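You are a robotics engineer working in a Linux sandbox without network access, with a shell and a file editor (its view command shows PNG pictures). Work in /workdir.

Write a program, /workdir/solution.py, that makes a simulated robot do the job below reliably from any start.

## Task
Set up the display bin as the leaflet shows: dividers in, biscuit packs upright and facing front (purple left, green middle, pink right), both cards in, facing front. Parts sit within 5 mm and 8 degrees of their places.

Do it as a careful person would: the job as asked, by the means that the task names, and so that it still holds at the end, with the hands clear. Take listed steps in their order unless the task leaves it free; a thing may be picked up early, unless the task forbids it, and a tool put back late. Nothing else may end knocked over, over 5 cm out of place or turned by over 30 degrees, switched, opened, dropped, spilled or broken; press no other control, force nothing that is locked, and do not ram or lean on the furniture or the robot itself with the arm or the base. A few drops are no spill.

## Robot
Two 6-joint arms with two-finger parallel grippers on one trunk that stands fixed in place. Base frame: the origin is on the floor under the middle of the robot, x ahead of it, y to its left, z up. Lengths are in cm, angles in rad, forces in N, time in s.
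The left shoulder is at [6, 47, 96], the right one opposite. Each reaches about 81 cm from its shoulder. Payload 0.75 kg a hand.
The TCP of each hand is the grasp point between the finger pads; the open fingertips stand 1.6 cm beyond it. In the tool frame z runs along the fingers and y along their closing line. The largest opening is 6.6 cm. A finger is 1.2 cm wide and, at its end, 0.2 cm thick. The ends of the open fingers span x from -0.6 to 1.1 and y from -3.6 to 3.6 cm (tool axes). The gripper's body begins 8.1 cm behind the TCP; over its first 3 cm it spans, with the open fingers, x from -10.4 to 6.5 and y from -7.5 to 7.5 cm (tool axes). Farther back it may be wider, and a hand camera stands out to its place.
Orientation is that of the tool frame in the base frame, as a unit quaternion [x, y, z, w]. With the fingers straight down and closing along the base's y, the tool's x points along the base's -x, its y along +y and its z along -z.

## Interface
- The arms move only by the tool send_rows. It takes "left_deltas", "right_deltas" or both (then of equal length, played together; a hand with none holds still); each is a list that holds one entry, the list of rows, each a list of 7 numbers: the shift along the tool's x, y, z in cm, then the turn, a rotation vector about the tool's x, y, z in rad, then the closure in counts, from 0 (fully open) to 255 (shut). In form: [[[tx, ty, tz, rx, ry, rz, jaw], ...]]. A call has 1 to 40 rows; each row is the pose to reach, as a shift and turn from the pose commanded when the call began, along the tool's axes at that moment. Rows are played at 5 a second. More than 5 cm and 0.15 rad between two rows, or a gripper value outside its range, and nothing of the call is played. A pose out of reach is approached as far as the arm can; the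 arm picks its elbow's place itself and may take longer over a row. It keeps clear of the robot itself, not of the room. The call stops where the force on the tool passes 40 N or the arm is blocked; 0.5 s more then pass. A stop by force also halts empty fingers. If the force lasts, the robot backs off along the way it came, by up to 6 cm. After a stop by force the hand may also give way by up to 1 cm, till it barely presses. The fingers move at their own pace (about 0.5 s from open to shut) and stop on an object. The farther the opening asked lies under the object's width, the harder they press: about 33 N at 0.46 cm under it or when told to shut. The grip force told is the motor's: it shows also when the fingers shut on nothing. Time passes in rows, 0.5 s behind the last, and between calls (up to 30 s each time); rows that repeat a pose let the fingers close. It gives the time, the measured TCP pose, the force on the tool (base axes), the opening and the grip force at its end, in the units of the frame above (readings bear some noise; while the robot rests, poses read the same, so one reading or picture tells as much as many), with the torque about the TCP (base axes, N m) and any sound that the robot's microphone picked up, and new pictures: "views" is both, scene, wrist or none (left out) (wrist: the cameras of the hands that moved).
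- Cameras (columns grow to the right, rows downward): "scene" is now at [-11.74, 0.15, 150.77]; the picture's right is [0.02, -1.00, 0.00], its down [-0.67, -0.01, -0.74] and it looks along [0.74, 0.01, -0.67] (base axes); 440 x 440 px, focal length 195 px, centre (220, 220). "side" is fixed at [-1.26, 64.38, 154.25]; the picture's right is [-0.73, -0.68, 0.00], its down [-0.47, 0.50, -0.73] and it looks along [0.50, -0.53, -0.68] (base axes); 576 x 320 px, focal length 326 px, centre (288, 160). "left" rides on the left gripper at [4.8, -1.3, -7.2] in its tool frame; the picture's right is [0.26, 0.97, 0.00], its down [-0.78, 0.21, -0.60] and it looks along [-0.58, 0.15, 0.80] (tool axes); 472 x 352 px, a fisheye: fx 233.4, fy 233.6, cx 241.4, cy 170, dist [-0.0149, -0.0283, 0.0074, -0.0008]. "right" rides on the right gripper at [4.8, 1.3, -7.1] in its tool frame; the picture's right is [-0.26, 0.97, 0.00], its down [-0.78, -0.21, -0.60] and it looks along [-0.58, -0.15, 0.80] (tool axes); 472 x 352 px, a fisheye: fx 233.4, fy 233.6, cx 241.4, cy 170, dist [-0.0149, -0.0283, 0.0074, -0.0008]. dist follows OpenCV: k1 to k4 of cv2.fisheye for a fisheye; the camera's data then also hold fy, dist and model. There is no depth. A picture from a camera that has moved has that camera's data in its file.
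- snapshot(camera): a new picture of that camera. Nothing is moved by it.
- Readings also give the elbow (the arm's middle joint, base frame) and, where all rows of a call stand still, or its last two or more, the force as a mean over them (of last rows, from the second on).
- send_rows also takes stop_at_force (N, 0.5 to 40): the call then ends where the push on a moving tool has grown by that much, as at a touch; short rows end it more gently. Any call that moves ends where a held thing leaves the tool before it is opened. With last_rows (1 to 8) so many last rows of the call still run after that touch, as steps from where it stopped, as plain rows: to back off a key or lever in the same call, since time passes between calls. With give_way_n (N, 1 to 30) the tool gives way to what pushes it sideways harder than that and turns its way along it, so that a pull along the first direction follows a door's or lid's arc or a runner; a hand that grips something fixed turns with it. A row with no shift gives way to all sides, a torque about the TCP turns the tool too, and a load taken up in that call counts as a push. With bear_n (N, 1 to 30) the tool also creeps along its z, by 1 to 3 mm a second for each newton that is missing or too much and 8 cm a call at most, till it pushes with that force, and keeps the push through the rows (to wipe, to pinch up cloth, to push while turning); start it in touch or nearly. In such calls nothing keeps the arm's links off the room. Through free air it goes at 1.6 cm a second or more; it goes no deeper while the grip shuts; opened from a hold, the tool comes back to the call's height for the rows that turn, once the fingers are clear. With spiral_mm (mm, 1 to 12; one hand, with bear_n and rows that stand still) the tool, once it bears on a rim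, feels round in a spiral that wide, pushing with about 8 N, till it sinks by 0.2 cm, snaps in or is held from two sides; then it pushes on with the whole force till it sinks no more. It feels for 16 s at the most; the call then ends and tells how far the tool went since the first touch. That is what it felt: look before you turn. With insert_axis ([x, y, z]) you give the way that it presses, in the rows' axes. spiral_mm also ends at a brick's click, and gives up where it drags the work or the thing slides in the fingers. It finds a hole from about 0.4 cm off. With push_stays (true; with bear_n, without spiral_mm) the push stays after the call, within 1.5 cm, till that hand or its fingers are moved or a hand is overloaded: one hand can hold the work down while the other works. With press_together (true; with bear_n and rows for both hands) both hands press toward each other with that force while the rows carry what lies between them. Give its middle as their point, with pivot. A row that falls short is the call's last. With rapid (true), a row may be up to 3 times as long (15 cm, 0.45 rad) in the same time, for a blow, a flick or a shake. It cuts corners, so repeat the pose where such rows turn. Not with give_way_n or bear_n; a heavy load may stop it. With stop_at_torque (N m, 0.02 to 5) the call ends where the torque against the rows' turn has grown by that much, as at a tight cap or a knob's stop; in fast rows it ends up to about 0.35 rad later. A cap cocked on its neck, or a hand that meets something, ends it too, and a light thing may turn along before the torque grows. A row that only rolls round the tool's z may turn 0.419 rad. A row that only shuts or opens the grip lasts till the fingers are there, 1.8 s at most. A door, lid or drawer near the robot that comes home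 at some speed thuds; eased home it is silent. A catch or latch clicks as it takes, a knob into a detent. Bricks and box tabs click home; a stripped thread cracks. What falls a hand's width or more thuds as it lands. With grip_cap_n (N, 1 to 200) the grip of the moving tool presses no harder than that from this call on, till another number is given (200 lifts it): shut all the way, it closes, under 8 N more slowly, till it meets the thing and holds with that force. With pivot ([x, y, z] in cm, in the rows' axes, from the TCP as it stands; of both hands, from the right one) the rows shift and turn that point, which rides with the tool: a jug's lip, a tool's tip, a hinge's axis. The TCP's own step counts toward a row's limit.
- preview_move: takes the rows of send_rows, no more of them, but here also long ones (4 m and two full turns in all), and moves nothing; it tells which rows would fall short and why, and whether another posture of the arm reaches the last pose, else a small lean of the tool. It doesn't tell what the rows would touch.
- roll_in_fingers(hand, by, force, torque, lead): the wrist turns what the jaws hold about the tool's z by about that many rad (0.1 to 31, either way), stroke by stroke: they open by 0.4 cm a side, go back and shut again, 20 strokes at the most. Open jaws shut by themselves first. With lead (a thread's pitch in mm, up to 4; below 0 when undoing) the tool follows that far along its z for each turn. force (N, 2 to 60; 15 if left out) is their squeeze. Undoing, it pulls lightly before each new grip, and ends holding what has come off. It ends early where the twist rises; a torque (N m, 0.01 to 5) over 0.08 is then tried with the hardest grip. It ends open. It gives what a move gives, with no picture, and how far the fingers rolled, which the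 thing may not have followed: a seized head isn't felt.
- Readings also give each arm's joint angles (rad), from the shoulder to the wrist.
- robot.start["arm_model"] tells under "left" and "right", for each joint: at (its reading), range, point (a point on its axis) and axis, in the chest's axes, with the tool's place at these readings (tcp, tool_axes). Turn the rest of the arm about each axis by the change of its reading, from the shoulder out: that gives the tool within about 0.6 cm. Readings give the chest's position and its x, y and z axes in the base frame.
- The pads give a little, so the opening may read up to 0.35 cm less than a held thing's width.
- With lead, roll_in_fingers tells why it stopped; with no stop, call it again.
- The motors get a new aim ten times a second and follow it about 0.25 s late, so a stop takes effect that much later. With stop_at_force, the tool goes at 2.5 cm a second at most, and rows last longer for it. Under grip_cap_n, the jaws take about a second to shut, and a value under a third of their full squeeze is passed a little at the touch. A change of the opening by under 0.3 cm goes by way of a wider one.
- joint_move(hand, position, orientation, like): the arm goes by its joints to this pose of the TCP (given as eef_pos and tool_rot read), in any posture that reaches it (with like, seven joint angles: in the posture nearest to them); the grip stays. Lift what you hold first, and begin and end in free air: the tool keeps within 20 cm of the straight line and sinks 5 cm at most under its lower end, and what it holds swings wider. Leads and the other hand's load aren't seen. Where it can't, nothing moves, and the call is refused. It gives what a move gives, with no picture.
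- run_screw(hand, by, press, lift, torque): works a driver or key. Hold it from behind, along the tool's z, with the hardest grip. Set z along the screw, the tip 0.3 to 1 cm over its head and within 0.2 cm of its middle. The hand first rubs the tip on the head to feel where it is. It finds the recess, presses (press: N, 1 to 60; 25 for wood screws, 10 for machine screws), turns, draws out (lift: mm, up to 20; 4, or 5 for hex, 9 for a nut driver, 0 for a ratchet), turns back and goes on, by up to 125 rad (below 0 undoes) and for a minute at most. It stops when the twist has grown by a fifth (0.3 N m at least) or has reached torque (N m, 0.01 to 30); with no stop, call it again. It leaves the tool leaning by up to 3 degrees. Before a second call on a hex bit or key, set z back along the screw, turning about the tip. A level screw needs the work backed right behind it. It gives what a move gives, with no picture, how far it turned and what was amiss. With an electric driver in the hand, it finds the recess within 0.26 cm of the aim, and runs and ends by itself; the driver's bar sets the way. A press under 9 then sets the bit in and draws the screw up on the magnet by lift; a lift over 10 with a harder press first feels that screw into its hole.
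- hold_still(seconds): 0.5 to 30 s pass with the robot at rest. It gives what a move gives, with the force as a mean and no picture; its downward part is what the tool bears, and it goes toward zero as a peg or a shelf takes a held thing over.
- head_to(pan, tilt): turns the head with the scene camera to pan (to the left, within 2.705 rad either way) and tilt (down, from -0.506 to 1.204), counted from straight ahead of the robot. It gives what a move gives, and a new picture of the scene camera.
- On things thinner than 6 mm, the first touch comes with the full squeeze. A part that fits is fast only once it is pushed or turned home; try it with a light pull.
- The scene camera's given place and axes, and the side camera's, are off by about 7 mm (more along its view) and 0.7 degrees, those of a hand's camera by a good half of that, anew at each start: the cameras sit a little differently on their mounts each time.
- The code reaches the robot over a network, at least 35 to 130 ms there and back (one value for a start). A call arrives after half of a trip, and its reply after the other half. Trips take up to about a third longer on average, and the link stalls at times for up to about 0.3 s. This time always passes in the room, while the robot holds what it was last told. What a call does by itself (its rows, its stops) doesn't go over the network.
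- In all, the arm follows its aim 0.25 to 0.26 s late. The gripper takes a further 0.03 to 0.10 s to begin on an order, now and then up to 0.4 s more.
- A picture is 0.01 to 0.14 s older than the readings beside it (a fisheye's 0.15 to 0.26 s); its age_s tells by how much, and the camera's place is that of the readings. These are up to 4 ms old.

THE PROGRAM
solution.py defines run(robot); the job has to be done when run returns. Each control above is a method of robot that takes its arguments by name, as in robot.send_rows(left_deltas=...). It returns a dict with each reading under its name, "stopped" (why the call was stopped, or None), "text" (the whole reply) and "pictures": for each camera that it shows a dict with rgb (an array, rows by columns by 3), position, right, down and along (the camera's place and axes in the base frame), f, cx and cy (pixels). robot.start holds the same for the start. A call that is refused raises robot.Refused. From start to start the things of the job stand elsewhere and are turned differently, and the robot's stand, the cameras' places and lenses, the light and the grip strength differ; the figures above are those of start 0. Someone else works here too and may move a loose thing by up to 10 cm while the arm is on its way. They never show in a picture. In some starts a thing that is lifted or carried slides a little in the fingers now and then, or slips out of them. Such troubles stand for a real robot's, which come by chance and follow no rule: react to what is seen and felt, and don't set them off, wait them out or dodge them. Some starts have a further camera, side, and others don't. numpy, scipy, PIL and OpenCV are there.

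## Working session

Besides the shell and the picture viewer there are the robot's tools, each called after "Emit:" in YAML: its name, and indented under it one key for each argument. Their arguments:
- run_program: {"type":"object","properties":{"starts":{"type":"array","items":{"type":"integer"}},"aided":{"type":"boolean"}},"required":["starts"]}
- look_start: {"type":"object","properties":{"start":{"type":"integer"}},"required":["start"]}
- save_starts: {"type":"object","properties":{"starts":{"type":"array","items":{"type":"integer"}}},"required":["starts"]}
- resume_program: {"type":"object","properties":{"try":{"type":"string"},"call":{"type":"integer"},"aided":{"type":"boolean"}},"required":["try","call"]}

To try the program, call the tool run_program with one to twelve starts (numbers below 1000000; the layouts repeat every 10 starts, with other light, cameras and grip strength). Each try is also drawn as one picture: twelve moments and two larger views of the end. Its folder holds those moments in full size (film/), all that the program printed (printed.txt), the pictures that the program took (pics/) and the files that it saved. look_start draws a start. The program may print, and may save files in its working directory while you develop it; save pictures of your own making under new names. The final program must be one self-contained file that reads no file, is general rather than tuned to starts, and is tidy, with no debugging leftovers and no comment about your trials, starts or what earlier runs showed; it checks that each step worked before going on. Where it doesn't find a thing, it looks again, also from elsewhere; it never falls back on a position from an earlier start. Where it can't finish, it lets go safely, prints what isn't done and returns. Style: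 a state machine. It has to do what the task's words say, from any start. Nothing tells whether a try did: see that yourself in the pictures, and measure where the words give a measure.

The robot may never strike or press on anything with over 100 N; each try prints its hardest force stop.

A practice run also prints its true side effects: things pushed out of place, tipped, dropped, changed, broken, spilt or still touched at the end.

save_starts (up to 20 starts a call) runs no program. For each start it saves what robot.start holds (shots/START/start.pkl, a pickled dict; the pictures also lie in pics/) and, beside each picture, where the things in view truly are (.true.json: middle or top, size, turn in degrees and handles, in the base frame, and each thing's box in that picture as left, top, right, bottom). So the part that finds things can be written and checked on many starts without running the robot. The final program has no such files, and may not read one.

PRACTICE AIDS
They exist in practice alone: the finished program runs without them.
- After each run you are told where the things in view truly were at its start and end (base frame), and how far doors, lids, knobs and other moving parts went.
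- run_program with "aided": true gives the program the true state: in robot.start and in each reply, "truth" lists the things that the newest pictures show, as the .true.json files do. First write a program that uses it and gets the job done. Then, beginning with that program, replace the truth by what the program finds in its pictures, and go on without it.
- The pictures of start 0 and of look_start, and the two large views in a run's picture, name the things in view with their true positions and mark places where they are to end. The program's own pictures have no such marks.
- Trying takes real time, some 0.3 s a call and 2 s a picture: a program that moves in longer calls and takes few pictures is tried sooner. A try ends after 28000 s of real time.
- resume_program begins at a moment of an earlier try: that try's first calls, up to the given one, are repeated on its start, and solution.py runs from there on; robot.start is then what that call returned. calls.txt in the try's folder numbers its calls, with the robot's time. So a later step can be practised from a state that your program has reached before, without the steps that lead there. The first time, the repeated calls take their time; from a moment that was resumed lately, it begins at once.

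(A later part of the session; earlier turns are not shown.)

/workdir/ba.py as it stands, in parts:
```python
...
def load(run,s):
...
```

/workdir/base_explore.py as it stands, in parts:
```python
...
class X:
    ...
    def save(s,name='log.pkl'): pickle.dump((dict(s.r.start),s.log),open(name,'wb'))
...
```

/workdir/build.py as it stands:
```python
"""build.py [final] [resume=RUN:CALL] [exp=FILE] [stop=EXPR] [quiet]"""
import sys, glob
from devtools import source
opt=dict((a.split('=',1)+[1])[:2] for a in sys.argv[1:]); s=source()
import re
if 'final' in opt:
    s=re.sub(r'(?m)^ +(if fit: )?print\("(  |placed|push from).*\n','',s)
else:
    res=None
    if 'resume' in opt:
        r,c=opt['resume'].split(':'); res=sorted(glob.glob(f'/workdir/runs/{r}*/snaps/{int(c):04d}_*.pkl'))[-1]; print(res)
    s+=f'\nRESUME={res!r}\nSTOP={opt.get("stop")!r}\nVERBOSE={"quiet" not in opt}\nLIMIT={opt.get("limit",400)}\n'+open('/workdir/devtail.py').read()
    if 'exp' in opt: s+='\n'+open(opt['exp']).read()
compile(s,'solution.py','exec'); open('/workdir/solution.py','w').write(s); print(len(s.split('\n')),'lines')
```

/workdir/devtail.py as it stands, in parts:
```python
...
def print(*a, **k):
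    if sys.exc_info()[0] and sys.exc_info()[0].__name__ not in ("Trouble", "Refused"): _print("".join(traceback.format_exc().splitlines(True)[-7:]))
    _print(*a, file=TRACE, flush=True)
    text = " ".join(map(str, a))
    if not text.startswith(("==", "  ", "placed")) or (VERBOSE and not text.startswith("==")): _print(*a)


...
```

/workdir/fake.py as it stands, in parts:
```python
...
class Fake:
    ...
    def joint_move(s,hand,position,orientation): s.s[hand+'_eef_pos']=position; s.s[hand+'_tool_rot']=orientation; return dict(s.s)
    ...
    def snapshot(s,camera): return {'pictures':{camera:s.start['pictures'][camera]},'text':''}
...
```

```bash
cd /workdir; ls shots | head -30 | tr '\n' ' '; python - <<'EOF'
import json,glob
f=sorted(glob.glob('/workdir/shots/0/pics/*scene*.true.json'))[0]
d=json.load(open(f)); print(type(d), (d[0] if isinstance(d,list) else list(d.keys())))
print(str(d)[:900])
EOF
sed -n 18,40p src/d_shapes.py; sed -n 140,224p src/d_shapes.py
```

```text
0 1 10 11 12 13 14 15 16 17 18 19 2 20 21 22 23 24 25 26 27 28 29 3 30 31 32 33 34 35 <class 'dict'> ['time_s', 'things']
{'time_s': 0.0, 'things': [{'name': 'bin divider', 'centre': [72.4, -35.4, 77.6], 'size': [17.8, 0.3, 6.2], 'yaw': -90.0, 'tilt': 3, 'foot_top_z': [74.5, 80.7], 'box': [267, 213, 301, 222]}, {'name': 'bin divider', 'centre': [75.4, -35.4, 77.6], 'size': [17.8, 0.3, 6.2], 'yaw': -90.0, 'tilt': 3, 'foot_top_z': [74.5, 80.7], 'box': [267, 210, 300, 219]}, {'name': 'price ticket', 'centre': [69.2, -35.5, 77.0], 'size': [8.5, 0.3, 5.0], 'yaw': -90.0, 'tilt': 0, 'foot_top_z': [74.5, 79.5], 'box': [277, 219, 294, 224]}, {'name': 'header card', 'centre': [78.4, -35.4, 78.2], 'size': [16.0, 0.3, 7.5], 'yaw': -90.0, 'tilt': 3, 'foot_top_z': [74.5, 82.0], 'box': [268, 205, 297, 210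]}, {'name': 'blueberry biscuit pack', 'centre': [59.7, -44.3, 75.0], 'size': [7.6, 5.8, 2.1], 'yaw': -117.0, 'tilt': 0, 'foot_top_z': [74.0, 76.1], 'box': [297, 232, 314, 244]}, {'name': 'blueberry biscuit pack', 'centre
                          (*BARCODE, 0.45), (*BAR, 0.4), (*SEAM, 0.5)],
           ("ticket", 1): [(-4.25, 4.25, -2.5, 2.5, 1), (-3.7, 0.6, -2.0, 1.2, 0.7), (*PRICE, 0.1), (*BAND, 0.55)],
           ("header", 1): [(-5.3, 5.3, 0.4, 2.9, 0.4), (-4.5, 4.5, -0.9, 0.0, 0.6)]}
# The ways in which a part fits its own outline.
WAYS_ROUND = [np.eye(4), turn("z", 180), turn("x", 180), turn("y", 180)]
# The bin and the rack have x toward their back, y to the left and z up from the table.
UPRIGHT = frame(np.array([[0, 0, -1], [-1, 0, 0], [0, 1, 0]]))
# A top corner of the rack, and what stands in its grooves from front to back.
RACK, STOCK = np.array([6.15, 6.4, 2.0]), ("ticket", "divider", "divider", "header")
# The bin's ribs: their spacing, half thickness, the heights of their roofs, their ends and the slots for the dividers.
PITCH, RIB, EAVE, RIDGE, RIB_END, SLOT = 3.2, 0.43, 2.655, 3.48, 12.71, 4.265
# A corner of the bin's floor, and the heights at which parts stand and at which the walls end.
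FLOOR, SEAT, WALL = np.array([9.42, 13.18, 0.2]), 0.4, 6.7


def finger_edges(width):
    """The edges of both fingers that the hand's own camera sees, in the tool frame."""
    def at(side, x, out, z):
        return [x, side * (width / 2 + out + 0.02), z]

    parts = []
    for s in (1, -1):
        parts += [Edges.line(at(s, -0.24, 0, 1.35), at(s, -2.536, 0.636, -5), 16, [1, 0, 0], "dark"),


def bin_model():
    """All edges of the bin's ribs and floor, the side of its rib that each is on, and its role."""
    parts, sides, roles = [], [], []

    def add(role, side, *line):
        parts.append(Edges.line(*line))
        sides.extend([side] * line[2])
        roles.extend([role] * line[2])

    for x, s in itertools.product((np.arange(6) - 2.5) * PITCH, (1, -1)):
        face, down = x + s * RIB, np.array([s * RIB, 0, EAVE - RIDGE])
        for a, b in ((0.4 - RIB_END, -SLOT - 0.7), (0.7 - SLOT, SLOT - 0.7), (SLOT + 0.7, RIB_END - 0.4)):
            add("ridge", s, [x, a, RIDGE], [x, b, RIDGE], 4, down, "light")
            add("roof", s, [face, a, EAVE], [face, b, EAVE], 4, -down, "light")
        for y, t in itertools.product((SLOT, -SLOT), (1, -1)):
            add("roof", s, [face, y + 0.19 * t, EAVE], [x, y + 0.4 * t, RIDGE], 2, [0, t, 0], "light")
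            add("face", s, [face, y + 0.15 * t, 1.0], [face, y + 0.15 * t, 2.5], 2, [0, t, 0], "light")
        for t in (1, -1):
            add("roof", s, [face, t * RIB_END, EAVE], [x, t * RIB_END, RIDGE], 2, [0, -t, 0], "grey")
            add("face", s, [face, t * RIB_END, 0.6], [face, t * RIB_END, EAVE], 3, [0, -t, 0], "grey")
    x, y, z = FLOOR
    for s in (1, -1):
        add("floor", 0, [0.5 - x, s * y, z], [x - 0.5, s * y, z], 14, [0, -s, 0], "grey")
        for t in (1, -1):
            add("floor", 0, [s * x, t * (y - 0.5), z], [s * x, t * 5.5, z], 6, [-s, 0, 0], "grey")
    return Edges.join(parts), np.array(sides), np.array(roles)


BIN_EDGES, BIN_SIDES, BIN_ROLES = bin_model()
RIBS = sum((Solids.box([x - RIB, -RIB_END, 0], [x + RIB, RIB_END, RIDGE],
                       [([s * (RIDGE - EAVE), 0, RIB], [x, 0, RIDGE]) for s in (1, -1)])
            for x in (np.arange(6) - 2.5) * PITCH), Solids())


def bin_shape(eye, view=None):
    points = BIN_EDGES.points
    sight = unit(eye - points)
    roof, far_roof = ((sight[:, 0] * side * (RIDGE - EAVE) + sight[:, 2] * RIB) / np.hypot(RIDGE - EAVE, RIB)
                      for side in (BIN_SIDES, -BIN_SIDES))
    shows = np.select([BIN_ROLES == "ridge", BIN_ROLES == "roof", BIN_ROLES == "face"],
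                      [(roof > 0.25) & (far_roof < 0), roof > 0.25, sight[:, 0] * BIN_SIDES > 0.2], True)
    behind = points - sight * ((points[:, 2] - FLOOR[2]) / sight[:, 2])[:, None]
    against_table = (np.abs(behind[:, 1]) > FLOOR[1] + 0.15) & (sight[:, 1] * points[:, 1] < 0)
    shows &= (BIN_EDGES.kinds != "grey") | (BIN_ROLES == "floor") | against_table
    edges = BIN_EDGES[shows]
    return edges[~RIBS.hide(edges.points, eye)]


# The robot's own platform, which overhangs the table, and its mast.
PLATFORM = Solids.box([-60, -80, 77.3], [18.2, 80, 83.5]) + Solids.box([-30, -12, 80], [-3, 12, 170])

# The leaflet's frame lies at the middle of its foot; it leans back.
LEAFLET, LEAFLET_UP = 21.0, np.array([0.5, 0, 0.866])
LEAFLET_EDGES = Edges.join([Edges.line([0, -LEAFLET, 0], [0, LEAFLET, 0], 40, LEAFLET_UP, "white"),
                            *(Edges.line([0, y, 0], [0, y, 0] + 14 * LEAFLET_UP, 14, [0, -y, 0], "white")
                              for y in (LEAFLET, -LEAFLET))])

# The brink, a side edge of the table, has x along it and y inward.
BRINK_EDGES = Edges.line([-20, 0, 0], [20, 0, 0], 50, [0, 1, 0], "orange")

SHAPES = {"leaflet": lambda eye, view=None: LEAFLET_EDGES, "brink": lambda eye, view=None: BRINK_EDGES,
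          "bin": bin_shape, "rack": rack_shape, **{kind: pack_shape(kind) for kind in FLAVOURS},
          "ticket": ticket_shape, "divider": plate_shape("divider"), "header": plate_shape("header")}
BOXES = {"bin": ([-10.6, -13.3, 0], [10.8, 13.3, 7.5]), "rack": (-RACK * [1, 1, 0], RACK),
         **{kind: (-PACK, PACK) for kind in FLAVOURS},
         **{kind: (np.negative(half), half) for kind, (half, _) in PLATES.items()}}
SOLIDS = {**{kind: Solids.box(*box) for kind, box in BOXES.items()},
          "bin": Solids.box(*BOXES["bin"], [([-0.33, 0, 1], [0, 0, 7.0])]),
          "leaflet": Solids.box([-0.7, -LEAFLET - 1, 0], [25, LEAFLET + 1, 32],
                                [(np.cross(LEAFLET_UP, [0, 1, 0]), [-0.7, 0, 0])])}


class Place:
    """A place in the bin: what goes there, its pose in the bin's frame, and the gates on the way down.

    A gate is a height over the seat at which the part is lined up before it enters something narrow.
    """

    def __init__(self, kind, name, x, y, foot, rims, degrees=0):
        self.kind, self.name, self.gates = kind, name, [rim + 0.6 - foot for rim in rims]
        self.approach, self.ledge = max(self.gates[0] + 1.5, 9 - foot), RIDGE if kind in FLAVOURS else rims[-1]
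        self.seat = flat(x, y, foot + BOXES[kind][1][1], degrees) @ UPRIGHT
```

```bash
cd /workdir && cat > probe.py <<'EOF'
from PIL import Image
def run(robot):
    seen = {}
    for i, (hand, p, q) in enumerate([("right", [36, -6, 93], [0, 1, 0, 0]), ("right", [44, -8, 97], [0, 0.985, 0, -0.174])]):
        try: robot.joint_move(hand=hand, position=p, orientation=q)
        except robot.Refused as e: print(e); continue
        r = robot.snapshot(camera=hand)
        Image.fromarray(r["pictures"][hand]["rgb"][::-1, ::-1]).save(f"probe{i}.png")
        t = r.get("truth")
        for x in (t["things"] if isinstance(t, dict) else t):
            seen[tuple(x["centre"])] = x
    for c, x in sorted(seen.items(), key=lambda e: (e[1]["name"], e[0])):
        print(x["name"][:12], c, x["yaw"], "tilt", x["tilt"], x["foot_top_z"])
EOF
cp probe.py solution.py; tail -1 runs/055_start1007/calls.txt
```

```text
1092 1953.2 s send_rows
```

Emit:
resume_program:
  try: "055_start1007"
  call: 1092
  aided: true

```text
start 1007: the program ran to its end; ended at 1955 s after 3 calls; force stops 0; side effects: none; picture: runs/056_start1007/film.png
truly, at the start (base frame, cm): bin divider middle [75.6, -31.4, 77.6], turned -121.0 degrees; bin divider middle [78.2, -33.0, 77.6], turned -121.0 degrees; price ticket middle [72.9, -29.8, 77.0], turned -121.0 degrees; header card middle [80.8, -34.6, 78.2], turned -121.0 degrees; blueberry biscuit pack middle [57.6, -46.6, 75.0], turned -60.0 degrees; blueberry biscuit pack middle [38.3, 21.2, 75.0], turned -90.0 degrees; blueberry biscuit pack middle [72.2, 33.8, 75.0], turned -78.0 degrees; blueberry biscuit pack middle [34.7, -31.8, 75.0], turned -119.0 degrees; blueberry biscuit pack middle [48.3, 21.2, 75.0],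 turned -106.0 degrees; matcha biscuit pack middle [56.9, -33.7, 75.0], turned 81.0 degrees; matcha biscuit pack middle [55.4, 33.2, 75.0], turned -56.0 degrees; matcha biscuit pack middle [39.4, -44.5, 75.0], turned -102.0 degrees; matcha biscuit pack middle [55.0, 45.0, 75.0], turned -91.0 degrees; matcha biscuit pack middle [68.2, 45.7, 75.0], turned -115.0 degrees; strawberry biscuit pack middle [34.9, 32.4, 75.0], turned -73.0 degrees; strawberry biscuit pack middle [32.0, -15.1, 75.0], turned -87.0 degrees
truly, at the end (base frame, cm): bin divider middle [49.4, 3.6, 77.5], turned 178.0 degrees; bin divider middle [49.0, -4.9, 77.5], turned 178.0 degrees; price ticket middle [39.5, -0.4, 77.1], turned -92.0 degrees; header card middle [59.6, -1.2, 82.7], turned -92.0 degrees; blueberry biscuit pack middle [56.2, 7.6, 77.2], turned -92.0 degrees; blueberry biscuit pack middle [49.8, 7.9, 77.2], turned -92.0 degrees; blueberry biscuit pack middle [43.4, 7.8, 77.2], turned -92.0 degrees; blueberry biscuit pack middle [46.6, 7.9, 77.2], turned -92.0 degrees; blueberry biscuit pack middle [53.0, 7.5, 77.2], turned -92.0 degrees; matcha biscuit pack middle [49.2, -0.9, 77.3], turned -92.0 degrees; matcha biscuit pack middle [55.5, -1.2, 77.3], turned -92.0 degrees; matcha biscuit pack middle [52.4, -1.0, 77.3], turned -92.0 degrees; matcha biscuit pack middle [46.1, -0.5, 77.3], turned -92.0 degrees; matcha biscuit pack middle [42.9, -0.7, 77.3], turned -92.0 degrees; strawberry biscuit pack middle [49.1, -9.3, 77.2], turned -92.0 degrees; strawberry biscuit pack middle [42.7, -8.9, 77.2], turned -92.0 degrees
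it found no way there; nothing moved
bin divider (49.0, -4.9, 77.5) 178.0 tilt 0 [74.4, 80.6]
bin divider (49.4, 3.6, 77.5) 178.0 tilt 0 [74.4, 80.6]
blueberry bi (43.4, 7.8, 77.2) -92.0 tilt 70 [74.1, 80.2]
blueberry bi (46.6, 7.9, 77.2) -92.0 tilt 70 [74.1, 80.2]
blueberry bi (49.8, 7.9, 77.2) -92.0 tilt 70 [74.1, 80.2]
blueberry bi (53.0, 7.5, 77.2) -92.0 tilt 74 [74.1, 80.3]
blueberry bi (56.2, 7.6, 77.2) -92.0 tilt 70 [74.1, 80.2]
header card (59.6, -1.2, 82.7) -92.0 tilt 4 [79.0, 86.5]
matcha biscu (42.9, -0.7, 77.3) -92.0 tilt 83 [74.3, 80.3]
matcha biscu (46.1, -0.5, 77.3) -92.0 tilt 84 [74.3, 80.3]
matcha biscu (49.2, -0.9, 77.3) -92.0 tilt 85 [74.3, 80.3]
matcha biscu (52.4, -1.0, 77.3) -92.0 tilt 86 [74.3, 80.3]
matcha biscu (55.5, -1.2, 77.3) -92.0 tilt 90 [74.4, 80.2]
price ticket (39.5, -0.4, 77.1) -92.0 tilt 4 [74.6, 79.6]
strawberry b (42.7, -8.9, 77.2) -92.0 tilt 72 [74.1, 80.3]
strawberry b (49.1, -9.3, 77.2) -92.0 tilt 77 [74.2, 80.3]
```

```bash
cd /workdir && cp /tmp/final_055.py solution.py; ls runs/056_start1007 runs/056_start1007/pics | tail; grep -n "def " src/g_work.py
```

```text
film
film.png
pics
printed.txt
probe0.png
solution.py

runs/056_start1007/pics:
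1163_right.json
1163_right.png
24:def side_grip(sign, tilt, offset, depth=0.75, askew=0):
31:def top_grip(sign, tilt, along, height):
38:def passing_grips(arm):
52:def setting_grips(kind, arm):
62:def stray_grips(plate):
72:def holding_grips(kind):
79:def hands_apart(kind, held, taken):
87:def opening_for(grip):
92:def leeway(arm, pose, opening, clutter):
101:def handiest(arm, pose, grips, clutter):
108:def box_faces(half, top, corner):
114:def pusher(arm, point, inward, depth, swing, clutter):
135:def strokes(pose, faces, radius):
152:def plan_push(arm, pose, faces, radius, depth, cost, clutter, body=Solids()):
178:    def __init__(self, room):
183:    def hold(self, arm, thing):
186:    def fits(self, arm, width):
189:    def close(self, arm, width, force):
194:    def check_hold(self, arm):
198:    def get_clear(self, arm):
216:    def lower(self, arm, pose, step=0.8):
224:    def measure_grasp(self, arm, views, sigma):
246:    def face_of(self, pose, watcher):
250:    def inspect(self, arm):
262:    def passes(self, giver, grips):
267:        def reserve(arm, pose):
270:        def clear(arm, q, other, at):
285:    def hand_over(self, giver, grip, meeting):
310:    def pick_pack(self, arm, pack, grip):
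336:    def free_spot(self, arm, picker, keep_clear):
356:    def put_down(self, arm, spot):
368:    def let_go(self, arm):
381:    def push(self, arm, path):
389:    def nudge(self, arm, part, cost):
413:    def pick_plate(self, arm, index, grip):
436:    def straddle(self, arm, goal, spare):
445:    def pick_stray(self, arm, plate, grip):
467:    def seat(self, place):
471:    def goal(self, arm, place, cm):
475:    def aim_anew(self, place, pose):
481:    def watch(self, arm, place):
494:    def check_grip(self, arm, place):
498:    def line_up(self, arm, place, cm):
512:    def ease_in(self, arm, place):
536:    def insert(self, arm, place):
569:    def check_seat(self, arm, place):
592:    def look_at_bin(self, arm, cm=2):
612:    def pull_bin(self, goal):
633:    def push_bin(self, home):
653:    def look_at_rack(self):
```

View /workdir/runs/056_start1007/probe0.png

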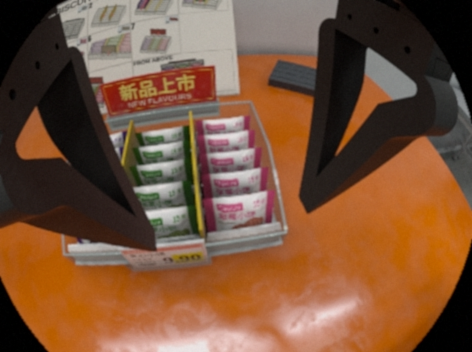

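```bash
cd /workdir && sed -n 1,90p src/g_work.py; sed -n 176,261p src/g_work.py; sed -n 465,663p src/g_work.py
```

```text
# ---------------------------------------------------------------- grips and pushes

TIP = np.array([0.3, 0, 1.62])
FINE_FINGERS, SHUT_HAND = fingers(0.0, finger_skin(0.1)), np.r_[HAND_SKIN, fingers(0.0)]
PACK_SQUEEZE, PLATE_SQUEEZE, EDGE_SQUEEZE = 8.0, 25.0, 6.0
# By how much the fingers open wider than a part that they are about to pinch.
PLAY = 1.7
# The lean, in degrees, that a plate is given in its groove to bring the hand nearer, and how far its top then comes.
TIPPED, TIPPING = -4, 1.1
# How a part that is pinched by its faces may have slid in the fingers.
IN_PLANE = spread([0.8, 0.8, 0.12], [0.7, 0.7, 8])
# The same for a part that is held by its top and bottom edges, which may also droop.
BY_EDGES = spread([0.8, 0.3, 0.8], [3, 14, 5])
# How far, in cm and degrees, the loose bin may slide while a part goes into it.
NUDGED = (0.15, 0.3)
# Poses in which a part may pass from one hand to the other, the usual one first.
MEETINGS = [shift(27.5, 0, 90) @ turn("y", 30) @ UPRIGHT] + [
    shift(x, 0, z) @ turn("z", yaw) @ turn("y", pitch) @ turn("x", roll) @ UPRIGHT for x, z in ((27.5, 90), (31, 97))
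    for yaw, pitch, roll in grid(range(-180, 180, 30), range(-90, 91, 15), range(-180, 180, 30))]
# Where the middle of the bin is within reach of both arms, and how near it may come to free the table behind it.
WORKING_X, NEAREST_X = 42.7, 33.0


def side_grip(sign, tilt, offset, depth=0.75, askew=0):
    """The tool in the frame of a lying part that it grips by the top and bottom edges, at its left or right end."""
    depth = (depth - 0.45 * abs(np.sin(np.radians(tilt)))) / np.cos(np.radians(tilt))
    return (turn("z", 90 - 90 * sign) @ shift(-offset) @ turn("z", askew) @ turn("y", 180 - tilt)
            @ shift(-TIP[0], 0, depth - TIP[2]))


def top_grip(sign, tilt, along, height):
    """The tool in the frame of an upright part that it pinches from above, leaning to the part's left or right."""
    c, s = np.cos(np.radians(tilt)), np.sin(np.radians(tilt))
    x, z = np.array([-sign * c, -s, 0]), np.array([sign * s, -c, 0])
    return frame(np.stack([x, np.cross(z, x), z], 1), [-sign * along, height, 0]) @ shift(*-TIP)


def passing_grips(arm):
    """Grips on a lying pack that leave its top edge free for the other hand."""
    return [side_grip(arm.sign, tilt, 2.0) for tilt in (20, 12, 28)]


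SQUARE_GRIPS = [side_grip(sign, tilt, offset)
                for tilt, offset in ((10, 0.5), (0, 0), (20, 1.5), (30, 2), (40, 2.3), (48, 2.9)) for sign in (1, -1)]
SHIFTING_GRIPS = SQUARE_GRIPS + [side_grip(sign, 48, 2.9, askew=askew)
                                 for askew in (5, -5, 10, -10) for sign in (1, -1)]
# Only the stiff dividers are taken by their edges; a card would buckle.
EDGE_GRIPS = [side_grip(sign, tilt, offset, 0.3)
              for offset in (0, 2, 4.5, 7) for tilt in (5, 20, 35, 45) for sign in (1, -1)]


def setting_grips(kind, arm):
    """Pinches at a part's top edge with which to set it into the bin, best first."""
    length, height, _ = BOXES[kind][1]
    if kind in FLAVOURS:
        return [top_grip(sign, tilt, along, 1.0)
                for sign in (arm.sign, -arm.sign) for tilt in (33, 24, 12) for along in (0.3, 1.0)]
    return [top_grip(sign, tilt, along, height - 1.8) for along in (0, 0.2 * length, 0.4 * length)
            for tilt in (15, 22, 29, 35) for sign in (1, -1)]


def stray_grips(plate):
    """All ways to take a fallen plate, in the frame that it lies in; better ones first."""
    length, height, _ = plate.half
    sides = ((0, height, length), (180, height, length), (90, length, height), (-90, length, height))
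    deep, shallow = ([turn("z", edge) @ top_grip(sign, tilt, along * span, extent - depth)
                      for along, tilt in grid((0, 0.5, -0.5), (15, 35, -15, 0, 25, 45))
                      for edge, extent, span in sides for sign in (1, -1)] for depth in (1.9, 1.2))
    return deep + ([] if plate.kind in CARDS else EDGE_GRIPS) + shallow


def holding_grips(kind):
    """Pinches at a part's ends and bottom edge, by which to hold it while the other hand takes a new grip."""
    length, height, _ = BOXES[kind][1]
    return [turn("z", edge) @ top_grip(sign, tilt, 0, extent - 2.1) for tilt in (0, 25, -25)
            for edge, extent in ((90, length), (-90, length), (180, height)) for sign in (1, -1)]


def hands_apart(kind, held, taken):
    """Whether one hand has room to pinch a part that the other holds, both grips given in the part's frame."""
    _, height, thickness = BOXES[kind][1]
    holder, taker = finger_bodies(2 * (thickness if abs(held[2, 1]) > 0.7 else height) + 0.8), inv(held) @ taken
    tips, body = carry(taker, np.r_[fingers(2 * thickness), fingers(2 * thickness + PLAY)]), carry(taker, HAND_SKIN)
    return holder.clearance(tips) > 0.15 and min(holder.clearance(body), HAND_BODY.clearance(np.r_[tips, body])) > 0.8


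def opening_for(grip):
    """How wide the fingers open to take a lying pack or a fallen plate."""
    return WIDEST if abs(grip[2, 1]) < 0.7 else 0.3 + PLAY

    """What the hands do. Every step is checked, and raises Trouble where it did not work."""

    def __init__(self, room):
        self.room = room
        # By how many cm the part in work is aimed to the front of its place.
        self.trim = 0.0

    def hold(self, arm, thing):
        thing.grasp, arm.held = inv(arm.pose) @ thing.pose, thing

    def fits(self, arm, width):
        return abs(arm.width - width) < (0.5 if width > 1 else 0.2)

    def close(self, arm, width, force):
        arm.grip(0, force)
        if not self.fits(arm, width):
            raise Trouble(f"the {arm.side} fingers shut to {arm.width:.2f} cm, not to {width:.2f}")

    def check_hold(self, arm):
        if not self.fits(arm, arm.held.width):
            raise Trouble(f"the {arm.side} hand has lost its hold, the fingers stand at {arm.width:.2f} cm")

    def get_clear(self, arm):
        """Lets go of anything that is not meant to be held, and draws the hand back into free air."""
        room, other = self.room, arm.partner
        arm.note(room.robot.hold_still(seconds=0.5))
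        if arm.held and not self.fits(arm, arm.held.width):
            room.lead, arm.held = arm.held.pose, None
        if not arm.held and arm.opening < arm.width - 0.1:
            arm.grip(min(arm.width + 0.8, WIDEST))
        if room.obstacles(arm).clearance(arm.skin(arm.q)) < 1.0:
            arm.goal = arm.q
            ways = [arm.over(arm.pose, 8), arm.pose @ shift(z=-5)]
            near_other = (other.body() + solids_of([other.held])).clearance(arm.skin(arm.q)) < 2.0
            if not arm.held and (near_other or arm.pose[2, 2] > -0.4):
                ways.reverse()
            arm.line(next((way for way in ways if arm.joints_for(way, 0.04) is not None), arm.pose), 1.0)
        if other.held:
            room.park(arm)

    def lower(self, arm, pose, step=0.8):
        arm.line(pose, step)
        for _ in range(3):
            if arm.pose[2, 3] > pose[2, 3] + 0.3:
                arm.settle(pose, 0.3, tries=1)
        if arm.pose[2, 3] > pose[2, 3] + 0.5:
            raise Trouble(f"the {arm.side} hand met something on its way down")

    def measure_grasp(self, arm, views, sigma):
        """Finds how the held thing lies in the hand."""
        room, thing = self.room, arm.held
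        self.check_hold(arm)
        reaches = (14, 9, 6, 5)
        fit = room.refit(thing, views, sigma, reaches)
        if fit.score < 0.75:
            pivot = shift(*carry(inv(thing.grasp), TIP)[:2])
            swings = pivot @ slides(1.6, 0.4, 60) @ inv(pivot)
            starts = seek(thing.shape, views, thing.pose, swings, 0.25, room.screens(views[0].arm, [thing]))
            swung = room.refit(thing, views, sigma, reaches[1:], starts)
            fit = swung if swung.hits > 1.3 * fit.hits else fit
        print("  grasp %.2f/%d" % (fit.score, fit.count), (to_six(inv(thing.pose) @ fit.pose) * [10, 10, 10, 57, 57, 57]).round(1), arm.width)
        if fit.score < 0.55 or fit.hits < 12:
            room.shunned.append(views[0].eye)
            raise Trouble(f"the {thing.kind} part does not show in the {arm.side} hand")
        thing.pose = fit.pose
        room.read_card(thing, views[0])
        self.hold(arm, thing)
        if apart(fit.pose, thing.pose)[1] > 90:
            raise Trouble(f"the {thing.kind} card is the other way round")

    def face_of(self, pose, watcher):
        """The side from which a watcher sees the face, or the back, of a part at this pose."""
        return pose[:3, 2] * np.sign(pose[:3, 2] @ [-1, watcher.sign, 0.5]) + [-0.3, 0.3 * watcher.sign, 0.9]

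    def inspect(self, arm):
        """Measures the grasp with the hand's own camera where that faces the part, and else with the other hand's."""
        room, thing, watcher = self.room, arm.held, arm.partner
        self.check_hold(arm)
        if thing.by_edges:
            self.measure_grasp(arm, [room.look(arm)], BY_EDGES)
        else:
            view = room.look_at(watcher, thing.pose[:3, 3], self.face_of(thing.pose, watcher), 24, [(thing, IN_PLANE)])
            self.measure_grasp(arm, [view], IN_PLANE)

    # ------------------------------------------------------------ from hand to hand

    # ------------------------------------------------------------ the bin

    def seat(self, place):
        """The pose to aim a part at."""
        return self.room.bin.pose @ place.seat @ shift(z=self.trim)

    def goal(self, arm, place, cm):
        """The pose of the hand at which what it holds is this far over its place."""
        return raised(self.seat(place) @ inv(arm.held.grasp), cm)

    def aim_anew(self, place, pose):
        """After a card has gone down before or behind its holder, aims a little the other way."""
        ahead = (inv(self.seat(place)) @ pose)[2, 3]
        if place.kind in CARDS and abs(ahead) > 0.15:
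            self.trim = np.clip(self.trim - 0.2 * np.sign(ahead), -0.5, 0.5)

    def watch(self, arm, place):
        """Measures the bin and the held thing with the other hand's camera; for a plate, with both."""
        room = self.room
        views = [room.look(each) for each in [arm.partner] + [arm] * (arm.held.kind in PLATES)]
        if not sum(room.bin in room.observe(view) for view in views):
            pose = room.sight_display(views[0], 0)
            if pose is None or apart(pose, room.bin.pose)[0] > 0.7:
                room.bin_in_doubt = True
                room.shunned.append(views[0].eye)
                raise Trouble("the bin is not where it was")
        self.measure_grasp(arm, views[:1], IN_PLANE)
        self.check_grip(arm, place)

    def check_grip(self, arm, place):
        if not place.admits(inv(arm.held.grasp)) or arm.reserve(self.goal(arm, place, 0)) < -1.0:
            raise Trouble(f"the {place.name} has slid too far in the fingers")

    def line_up(self, arm, place, cm):
        """Brings the lower edge of the held thing to rest exactly over its place."""
        length, height, _ = BOXES[place.kind][1]
        corners = np.array([[-length, -height, 0], [length, -height, 0]])
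        for _ in range(5):
            arm.line(self.goal(arm, place, cm), 0.8)
            arm.settle(self.goal(arm, place, cm), 0.1, carry(arm.held.grasp, corners))
            self.watch(arm, place)
            off = carry(inv(raised(self.seat(place), cm)) @ arm.held.pose, corners) - corners
            print("  off", off.ravel() * 10)
            if (np.abs(off) < ([0.18, 0.45, 0.15] if place.kind in PLATES else 0.35)).all():
                return
        raise Trouble(f"the {place.name} does not come to rest over its place")

    def ease_in(self, arm, place):
        """Dips one corner of a part in, brings it up to the side of its place, and lets the other corner follow.

        A divider that leans into a pack's way is eased aside by that. The ticket's corner is also led back against
        the bin's front wall, which stands higher than the lip of its holder.
        """
        column, gate = round(place.seat[1, 3] / (2 * SLOT)), place.gates[-1]
        side = column or -arm.sign
        if place.kind in CARDS:
            degrees, start, off, on, depth, back = 7, -0.7, 0.3, 0.4, 1.4, 0.45
        else:
            degrees, start, off, on, depth, back = 13, 0.4, 0.5, 0.1 if column else 0.35, 2.1, 0.0
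        corner = shift(*arm.held.half * [-side, -1, 0])
        dip = corner @ turn("z", -degrees * side) @ inv(corner)
        away, close = shift(-off * side, gate + start), shift(on * side, gate + start)
        stops = [away, away @ dip @ shift(z=-back), close @ dip @ shift(z=-back / 3),
                 close @ shift(0, -depth, -back / 3)]
        arm.lines([self.seat(place) @ stop @ inv(arm.held.grasp) for stop in stops for _ in range(2)], 0.4)
        self.room.calibration.loosen(self.room.bin, *NUDGED)
        before = arm.held.grasp
        self.watch(arm, place)
        if apart(before, arm.held.grasp)[1] > 7:
            raise Trouble(f"the {place.name} has caught on a rim")

    def insert(self, arm, place):
        """Sets the held thing into its place, while the other hand's camera watches."""
        room, thing, watcher = self.room, arm.held, arm.partner
        seat = room.bin.pose @ place.seat
        if thing.kind in CARDS and thing.pose[0, 3] > room.bin.pose[0, 3] + 15:
            room.go(arm, shift(room.bin.pose[0, 3] + 5 - thing.pose[0, 3]) @ arm.pose)
        if thing.kind in PLATES:
            room.go(arm, arm.over(self.goal(arm, place, place.approach), 5))
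            self.inspect(arm)
            self.check_grip(arm, place)
        room.go(arm, self.goal(arm, place, place.approach))
        arm.line(self.goal(arm, place, place.gates[0]))
        self.check_hold(arm)
        subjects = [(thing, IN_PLANE), (Thing(thing.kind, seat), IN_PLANE / 3), (room.bin, spread(0.05, 0.2))]
        room.aim_at(watcher, raised(seat, place.gates[0] / 2)[:3, 3], self.face_of(seat, watcher), 22, subjects)
        for gate in place.gates:
            self.line_up(arm, place, gate)
        if thing.kind in ("divider", "header"):
            self.lower(arm, self.goal(arm, place, place.gates[-1] - 1.6), 0.5)
        else:
            self.ease_in(arm, place)
        self.lower(arm, self.goal(arm, place, 0.25 if thing.kind in FLAVOURS else 0), 0.6)
        self.check_hold(arm)
        if thing.kind in CARDS and abs((inv(self.seat(place)) @ thing.pose)[2, 3]) > 0.65:
            self.aim_anew(place, thing.pose)
            raise Trouble(f"the {place.name} has gone down beside its holder")
        arm.grip(arm.width + 0.6)
        arm.held, room.placed[place], room.shunned = None, thing, []
        room.follow_bin()
        arm.lines([raised(arm.pose, 3), arm.over(arm.pose, 6)], 1.0)
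        self.check_seat(arm, place)
        self.trim = 0.0

    def check_seat(self, arm, place):
        """Looks at the part that a hand has just set in, and takes it out again if it does not sit in its place."""
        room, thing = self.room, self.room.placed[place]
        view = room.look(arm.partner)
        room.calibration.loosen(room.bin, *NUDGED)
        room.observe(view)
        fit = room.refit(thing, [view], spread(0.3, 4), (8, 5, 4))
        if fit.score < 0.5:
            screens = room.screens(view.arm, [thing])
            starts = seek(thing.shape, [view], raised(thing.pose, 1.5), slides(2.0, 0.4, 30), 0.25, screens)
            fit = room.refit(thing, [view], spread(0.5, 6), (8, 5, 4), starts)
        cm, degrees = apart(thing.pose, fit.pose)
        print("placed", place.name, "%.2f/%d" % (fit.score, fit.count), (to_six(inv(thing.pose) @ fit.pose) * [10, 10, 10, 57, 57, 57]).round(1))
        if fit.score > 0.65 and (cm > 0.5 or degrees > 6):
            self.aim_anew(place, fit.pose)
            goal, width = fit.pose @ inv(thing.grasp), thing.width
            arm.line(raised(goal, 3))
            self.lower(arm, goal)
            self.close(arm, width, PACK_SQUEEZE if thing.kind in FLAVOURS else PLATE_SQUEEZE)
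            thing.pose = fit.pose
            self.hold(arm, room.placed.pop(place))
            raise Trouble(f"the {place.name} did not sit in its place")

    def look_at_bin(self, arm, cm=2):
        """Finds the bin, up to so many cm from where it is thought; a large change is checked by a second look."""
        room = self.room
        for side in ((-0.6, 0.4, 1), (-0.2, 0.8, 1), (-1, 0.6, 0.8), (-0.6, 0, 1)):
            for view in room.views_of(arm, carry(room.bin.pose, [-3, 3 * arm.sign, 2]), [side], 20 + cm):
                before = room.bin.pose
                pose = room.sight_display(view, cm) if room.placed else None
                if pose is not None:
                    room.move_bin(pose)
                if room.bin in room.observe(view) or pose is not None:
                    if apart(before, room.bin.pose)[0] < 1.5:
                        room.bin_in_doubt = False
                        return
                    cm = 2
                else:
                    cm = 10
                    room.calibration.release(room.bin)
        room.bin_in_doubt = True
        raise Trouble("the bin does not show")

    def pull_bin(self, goal):
        """Draws the bin along by one of its ribs, before there are packs in it."""
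        room = self.room
        arm = room.nearer(room.bin.pose)
        rib = 1.5 * PITCH * np.sign(goal[0, 3] - room.bin.pose[0, 3])
        grip = shift(rib) @ UPRIGHT @ top_grip(arm.sign, 18 if room.placed else 30, 0, 1.6)
        arm.opening = 2 * RIB + 1.1
        room.go(arm, raised(room.bin.pose @ grip, 7))
        if room.bin not in room.observe(room.look(arm)):
            room.bin_in_doubt = True
            raise Trouble("the bin is not where it was")
        arm.line(raised(room.bin.pose @ grip, 2.5))
        self.lower(arm, room.bin.pose @ grip)
        self.close(arm, 1.1, 20)
        arm.haul(goal @ grip)
        room.move_bin(shift(*(arm.pose - room.bin.pose @ grip)[:2, 3]) @ room.bin.pose)
        arm.line(arm.pose)
        arm.grip(2 * RIB + 1.1)
        arm.line(raised(arm.pose, 7))
        self.look_at_bin(arm)

    def push_bin(self, home):
        """Pushes the bin back with the tips of the open fingers at the foot of its front."""
        room = self.room
        arm = room.nearer(home)
        watcher = arm.partner
        touch = shift(-10.6, 0, 0.8) @ turn("y", 180 - 24) @ shift(0.15, 0, -TIP[2])
        self.look_at_bin(watcher)
        arm.opening = WIDEST
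        room.go(arm, raised(room.bin.pose @ shift(-0.8) @ touch, 7))
        self.lower(arm, room.bin.pose @ shift(-0.7) @ touch)
        arm.line(room.bin.pose @ touch, 0.4)
        for short in (2.0, 0.6, 0.0, 0.0):
            if (inv(room.bin.pose) @ home)[0, 3] > short + 0.15:
                move = home @ shift(-short) @ inv(room.bin.pose)
                arm.haul(move @ arm.pose)
                room.move_bin(move @ room.bin.pose)
                self.look_at_bin(watcher)
        arm.line(shift(-2) @ arm.pose)
        arm.line(raised(arm.pose, 7))

    def look_at_rack(self):
        room = self.room
        arm = room.nearer(room.rack.pose)
        for toward, distance, cm in (((-1, -0.2, 0.9), 24, 5), ((-0.7, 0.3, 1), 32, 12), ((-0.7, -0.3, 1), 32, 12)):
            view = room.look_at(arm, carry(room.rack.pose, [0, 0, 3]), toward, distance)
            room.observe(view)
            if room.sight_rack([view], cm):
                return
        raise Trouble("the rack does not show")
```

```bash
cd /workdir && cat devtail.py; sed -n 60,254p src/b_arm.py
```

```text
# ================================================================ development wrapper
import io, os, pickle, sys, time, traceback, types
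np.set_printoptions(precision=2, suppress=True, linewidth=190)
LOG = {"calls": [], "views": [], "fits": [], "notes": [], "base": 0, "parent": None}


_print, TRACE = print, open("trace.txt", "w")


def print(*a, **k):
    if sys.exc_info()[0] and sys.exc_info()[0].__name__ not in ("Trouble", "Refused"): _print("".join(traceback.format_exc().splitlines(True)[-7:]))
    _print(*a, file=TRACE, flush=True)
    text = " ".join(map(str, a))
    if not text.startswith(("==", "  ", "placed")) or (VERBOSE and not text.startswith("==")): _print(*a)


class Recorder:
    def __init__(self, robot):
        self._r, self.start, self.Refused, self.count, self.time = robot, robot.start, robot.Refused, 0, 0

    def __getattr__(self, name):
        def call(**kw):
            self.count += 1
            try:
                reply = getattr(self._r, name)(**kw)
            except self.Refused as e:
                print("REFUSED", self.count, name, e)
                raise
            self.last = reply
            self.time = reply.get("time", self.time)
            LOG["calls"].append((self.count, name, kw, {k: v for k, v in reply.items() if k != "pictures"}))
            extra = [l for l in reply.get("text", "").split("\n") if any(w in l for w in ("sound", "reach", "heard", "thud", "click"))]
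            if reply.get("stopped") or extra:
                print("  [call %d]" % self.count, reply.get("stopped"), extra)
            return reply
        return call


class _P(pickle.Pickler):
    def persistent_id(self, o):
        if isinstance(o, Recorder): return "robot"
        if isinstance(o, type) and globals().get(o.__name__) is o and o.__module__ == Job.__module__: return o.__name__
        if isinstance(o, View): return "none"
        if isinstance(o, Place): return PLACES.index(o)


def _load(path, robot):
    class U(pickle.Unpickler):
        def persistent_load(self, p): return robot if p == "robot" else None if p == "none" else PLACES[p] if isinstance(p, int) else globals()[p]
    count, job = U(open(path, "rb")).load()
    keep, globals()["Room"] = Room, lambda r: job.room
    for k, v in vars(Job(robot)).items(): vars(job).setdefault(k, v)
    globals()["Room"] = keep
    vars(job.room).setdefault("bin_in_doubt", False); vars(job.room).setdefault("strays", []); vars(job.room).setdefault("brink", None); vars(job.room).setdefault("shunned", [])
    for t in [*job.room.parts, job.room.bin, job.room.rack, job.room.leaflet, job.room.left.held, job.room.right.held]:
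        if t and not hasattr(t, "way_round_known"): t.way_round_known, t.rest = True, Thing(t.kind, None).rest
    job.room.left.partner, job.room.right.partner = job.room.right, job.room.left; vars(job.work).setdefault("trim", 0.0)
    if "pack" in vars(job): job.part = vars(job).pop("pack")
    job.troubles, job.rounds, job.calibrated = Counter(), Counter(), True
    return count, job


def snap(job):
    os.makedirs("snaps", exist_ok=True)
    R = job.room.robot
    with open("snaps/%04d_%s.pkl" % (R.count, job.state), "wb") as f: _P(f).dump((R.count, job))


_vi, _fi = View.__init__, Fit.__init__


def _view(self, arm, picture):
    _vi(self, arm, picture)
    self.number = arm.robot.count if isinstance(arm.robot, Recorder) else -1
    LOG["views"].append(dict(n=self.number, side=arm.side, q=arm.q, width=arm.width, mount=arm.mount, error=arm.error, pose=self.pose,
                             sum=int(np.asarray(picture["rgb"], np.int64).sum()), pic={k: v for k, v in picture.items() if k != "rgb"}))


def _fit(self, shape, views, guess, sigma, reaches=(8, 5, 3, 2.5), screens=(), own=False):
    _fi(self, shape, views, guess, sigma, reaches, screens, own)
    name = next((k for k, v in SHAPES.items() if v is shape), "group")
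    for v, sc in itertools.zip_longest(views, screens):
        if not own:
            uv = v.pixels(carry(self.pose, self.sight(shape, v, 2, sc, own)[0])).astype(np.float16) if self.score > 0.3 else None
            LOG["fits"].append(dict(n=getattr(v, "number", -1), kind=name, guess=guess, pose=self.pose, camera=v.pose, score=self.score,
                                    count=self.count, hits=self.hits, uv=uv))


_send = Arm.send


def _logged(self, aims, **options):
    before = self.q
    done = _send(self, aims, **options)
    LOG["notes"].append((self.robot.count, self.side, sys._getframe(1).f_code.co_name, before, self.goal, self.way, self.q, self.solve(self.aim), self.held and self.held.kind))
    return done


def report(job):
    room = job.room
    print("  table %.2f" % room.table, "offsets", [np.degrees(a.error[:6] * ERROR_SIZES[:6]).round(1) for a in room.arms])
    for t in (room.bin, room.rack):
        if t: print("  ", t.kind, t.pose[:2, 3], "%.1f" % heading(t.pose))
    print("  ", len(room.packs), "packs:", "; ".join("%s %.1f %.1f %.0f c%d" % (p.kind[:2], *p.pose[:2, 3], heading(p.pose), p.credit) for p in room.packs))


def run(robot):
    View.__init__, Fit.__init__, Arm.send = _view, _fit, _logged
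    R = Recorder(robot)
    t0 = time.time()
    job = None
    try:
        if RESUME:
            R.count, job = _load(RESUME, R)
            LOG["base"], LOG["parent"] = R.count, RESUME
        else:
            LOG["start"] = {k: v for k, v in robot.start.items() if k != "pictures"}
            job = Job(R)
        if "experiment" in globals():
            experiment(job)
        else:
            while job.state and not (STOP and eval(STOP)) and R.count - LOG["base"] < LIMIT:
                snap(job)
                print("==", R.count, job.state, "t=%.0f" % R.time)
                job.step()
    except Exception:
        print("".join(traceback.format_exc().splitlines(True)[-7:]))
    if job:
        snap(job)
        report(job)
    print("calls", R.count, "pictures", len(LOG["views"]), "robot time", R.time, "real %.0f" % (time.time() - t0), "cpu %.0f" % time.process_time())
    pickle.dump(LOG, open("log.pkl", "wb"))
        self.way = np.zeros(6)
        self.opening = WIDEST
        self.note(start)
        self.goal = self.q
        picture = start["pictures"][side]
        axes = Rotation.from_matrix(np.stack([picture[key] for key in ("right", "down", "along")], 1))
        self.lens = Lens(picture)
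        self.mount = inv(self.read_pose(self.q)) @ frame(axes.as_matrix(), picture["position"])

    def note(self, reply):
        R = Rotation.from_quat(reply[self.side + "_tool_rot"]).as_matrix()
        self.q = self.solve(frame(R, reply[self.side + "_eef_pos"]))
        self.width = reply[self.side + "_width"]
        if self.held:
            self.held.pose = self.pose @ self.held.grasp

    def links(self, q):
        """The frames of the turned shoulder, the forearm at the elbow, the wrist and the tool."""
        swung = frame(rot([0, 0, q[0]]), self.shoulder)
        elbow = swung @ frame(rot([0, q[1], 0])) @ frame(rot([0, q[2], 0]), [6.0, 0, 30.0])
        wrist = elbow @ frame(rot([0, 0, q[3]]), [0, 0, FOREARM]) @ frame(rot([0, q[4], 0]))
        return swung, elbow, wrist, wrist @ frame(rot([0, 0, q[5]]), [0, 0, HAND])

    def read_pose(self, q):
        return self.links(q)[3]

    def solve(self, pose):
        """The joint angles at which the motors read this pose."""
        x, y, z = pose[:3, 3] - HAND * pose[:3, 2] - self.shoulder
        bend = np.arccos(np.clip((x * x + y * y + z * z - UPPER_ARM ** 2 - FOREARM ** 2)
                                 / (2 * UPPER_ARM * FOREARM), -1, 1))
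        swing = np.arctan2(y, x)
        lean = np.arctan2(np.hypot(x, y), z) - np.arctan2(FOREARM * np.sin(bend), UPPER_ARM + FOREARM * np.cos(bend))
        M = (rot([0, 0, swing]) @ rot([0, lean + bend, 0])).T @ pose[:3, :3]
        return np.array([swing, lean - CRANK, bend + CRANK, np.arctan2(M[1, 2], M[0, 2]),
                         np.arccos(np.clip(M[2, 2], -1, 1)), np.arctan2(M[2, 1], -M[2, 0])])

    def loads(self, q):
        """Gravity's share on the shoulder, the elbow and the two first wrist joints."""
        swung, elbow, wrist, _ = self.links(q)
        hand = np.cross(wrist[:3, 2], [0, 0, -1.0])
        out = swung[:3, 0]
        shoulder = 0.02 * (elbow[:3, 3] - self.shoulder) @ out + 0.42 * elbow[:3, 2] @ out + 0.09 * hand @ swung[:3, 1]
        return np.array([shoulder, hand @ swung[:3, 1], hand @ elbow[:3, 2], hand @ wrist[:3, 1]])

    def true_pose(self, q, error=None):
        e = (self.error if error is None else error) * ERROR_SIZES
        sag = np.r_[0, e[6:10] * (self.loads(q) - [0.8, 0.4, 0, 0.4]), 0]
        swung, _, _, tool = self.links(q + e[:6] + sag)
        foot = frame(p=self.shoulder)
        pose = foot @ from_six(e[10:16]) @ inv(foot) @ tool @ from_six(e[16:22])
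        return frame(rot(swung[:3, :3] @ e[22:25]) @ pose[:3, :3], pose[:3, 3])

    @property
    def pose(self):
        return self.true_pose(self.q)

    def skin(self, q):
        """Points on the forearm, the hand and what it holds."""
        parts = [HAND_SKIN, fingers(self.width)]
        if self.held:
            parts.append(carry(self.held.grasp, self.held.skin))
        return np.r_[carry(self.true_pose(q), np.concatenate(parts)), carry(self.links(q)[1], FOREARM_SKIN)]

    def body(self, q=None):
        """The solids of the forearm and the hand, as they stand or at the given joint angles."""
        q = self.q if q is None else q
        return (HAND_BODY + finger_bodies(self.width)).at(self.true_pose(q)) + FOREARM_BODY.at(self.links(q)[1])

    def joints_for(self, pose, slack=0.0):
        """Joint angles that truly bring the tool to the pose, or None where it is out of reach."""
        zeros = self.error[:6] * ERROR_SIZES[:6]
        aim = pose
        for _ in range(3):
            q = self.solve(aim) - zeros
            if (q < LOWEST - slack - 0.15).any() or (q > HIGHEST + slack + 0.15).any():
                return None
            miss = pose @ inv(self.true_pose(q))
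            aim = miss @ aim
        q = self.solve(aim) - zeros
        inside = (q > LOWEST - slack).all() and (q < HIGHEST + slack).all()
        return q if inside else None

    def reserve(self, pose):
        """About how many cm the pose lies inside the arm's reach; below zero outside it."""
        q = self.solve(pose) - self.error[:6] * ERROR_SIZES[:6]
        wrist = np.linalg.norm(pose[:3, 3] - HAND * pose[:3, 2] - self.shoulder)
        return min(59.8 - wrist, 30 * (HIGHEST - q).min(), 30 * np.delete(q - LOWEST, 2).min())

    def over(self, pose, cm):
        """The pose raised, and drawn toward the shoulder as far as the arm's reach asks for."""
        pose = raised(pose, cm)
        return shift(*unit((self.shoulder - pose[:3, 3]) * [1, 1, 0]) * np.clip(-self.reserve(pose), 0, 2.5)) @ pose

    def command(self, q, way):
        """The pose to ask for so that the joints, moving the given ways, come to rest at q."""
        load = self.loads(q)
        sag = np.array([0, 1 + 25 * load[0], 5.4 + 3.6 * load[1], 9.5 * load[2], 1 + 4.6 * load[3], 0])
        friction = np.array([1.7, 2.8 + 13.7 * load[0], 7.2 + 2.1 * load[1], 2.3, 3.0, 3.3])
        asked = q + (way * friction - sag) / 1000
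        asked[1] = min(asked[1], HIGHEST[1] + 0.02)
        asked[2] = max(asked[2], 0.3)
        return self.read_pose(asked)

    def sync(self):
        """Makes the commanded pose known again; the hand has to be in free air."""
        aim = self.command(self.q, np.zeros(6))
        position, orientation = aim[:3, 3].tolist(), Rotation.from_matrix(aim[:3, :3]).as_quat().tolist()
        try:
            self.note(self.robot.joint_move(hand=self.side, position=position, orientation=orientation))
        except self.robot.Refused:
            aim = self.read_pose(self.q)
        self.aim, self.goal, self.way, self.lost = aim, self.q, np.zeros(6), False

    def send(self, aims, **options):
        """Plays commanded poses as rows. Returns whether all were played."""
        poses = []
        for aim in aims:
            last = poses[-1] if poses else self.aim
            cm, degrees = apart(last, aim)
            count = int(max(cm / 4.6, degrees / 8.0)) + 1
            poses += [blend(last, aim, (i + 1) / count) for i in range(count)]
        jaw = 255 * (1 - self.opening / WIDEST)
        while poses:
            rows = [to_six(inv(self.aim) @ pose) for pose in poses[:40]]
            count = next((i for i, row in enumerate(rows) if np.linalg.norm(row[3:]) > 2.0), len(rows))
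            rows = [[*map(float, row), float(jaw)] for row in rows[:count]]
            reply = self.robot.send_rows(**{self.side + "_deltas": [rows]}, **options)
            self.note(reply)
            self.aim, poses = poses[count - 1], poses[count:]
            if reply["stopped"] or "out of reach" in reply["text"]:
                # That resets the commanded poses of both hands.
                for arm in (self, self.partner):
                    arm.note(reply)
                    arm.aim, arm.goal, arm.way, arm.lost = arm.command(arm.q, np.zeros(6)), arm.q, np.zeros(6), True
                return False
        return True

    def follow(self, path, **options):
        """Moves through a list of joint angles, making up for the joints' sag and friction."""
        aims = []
        for q in path:
            self.way = np.clip(self.way + (q - self.goal) / 0.002, -1, 1)
            self.goal = q
            aims.append(self.command(q, self.way))
        return self.send(aims, **options)

    def joint_path(self, q, start=None):
        start = self.goal if start is None else start
        count = int(np.max(np.abs(q - start) * [16, 16, 12, 9, 9, 8])) + 2
        parts = np.arange(1, count + 1) / count
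        return [start + (q - start) * part for part in 0.5 * parts + 0.25 * (1 - np.cos(np.pi * parts))]

    def lines(self, poses, step):
        """Moves along straight lines through the poses, by so many cm a row."""
        path = []
        for start, end in zip([self.true_pose(self.goal), *poses], poses):
            cm, degrees = apart(start, end)
            count = int(max(cm / step, degrees / (5 * step))) + 1
            path += [self.joints_for(blend(start, end, (i + 1) / count), 0.05) for i in range(count)]
        if any(q is None for q in path):
            raise Trouble(f"the {self.side} hand cannot reach along its way")
        if not self.follow(path):
            raise Trouble(f"the {self.side} hand was stopped")

    def line(self, pose, step=1.5):
        self.lines([pose], step)

    def haul(self, pose):
        """Goes to the pose against a steady drag, asking for as much more as the hand has lagged."""
        start = self.pose
        for part in [*np.linspace(0, 1, int(apart(start, pose)[0] / 1.5) + 2)[1:], 1]:
            lag = np.clip((self.true_pose(self.goal) - self.pose)[:3, 3], -1.5, 1.5)
            self.line(shift(*lag) @ blend(start, pose, part), 0.5)

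    def miss(self, pose, points):
        """How far points that ride with the tool are from where they would be with the tool at the pose."""
        return np.linalg.norm(carry(self.pose, points) - carry(pose, points), axis=1).max()

    def settle(self, pose, tolerance, points=((0, 0, 1.0),), tries=5):
        """Corrects the hand's place by its readings."""
        q, extra = self.joints_for(pose, 0.04), np.zeros(6)
        for _ in range(tries):
            if q is None or self.miss(pose, points) < tolerance:
                break
            left = q - self.q
            extra = np.where(extra * left > 0, extra, 0) + 0.35 * left
            self.goal, self.way = q, np.clip(left / 0.002, -1, 1)
            self.send([self.command(q + extra, self.way)])

    def grip(self, opening, force=None):
        self.opening = opening
        self.send([self.aim], **({} if force is None else {"grip_cap_n": force}))
```

```bash
cd /workdir && python build.py quiet limit=2200
```

```text
2964 lines
```

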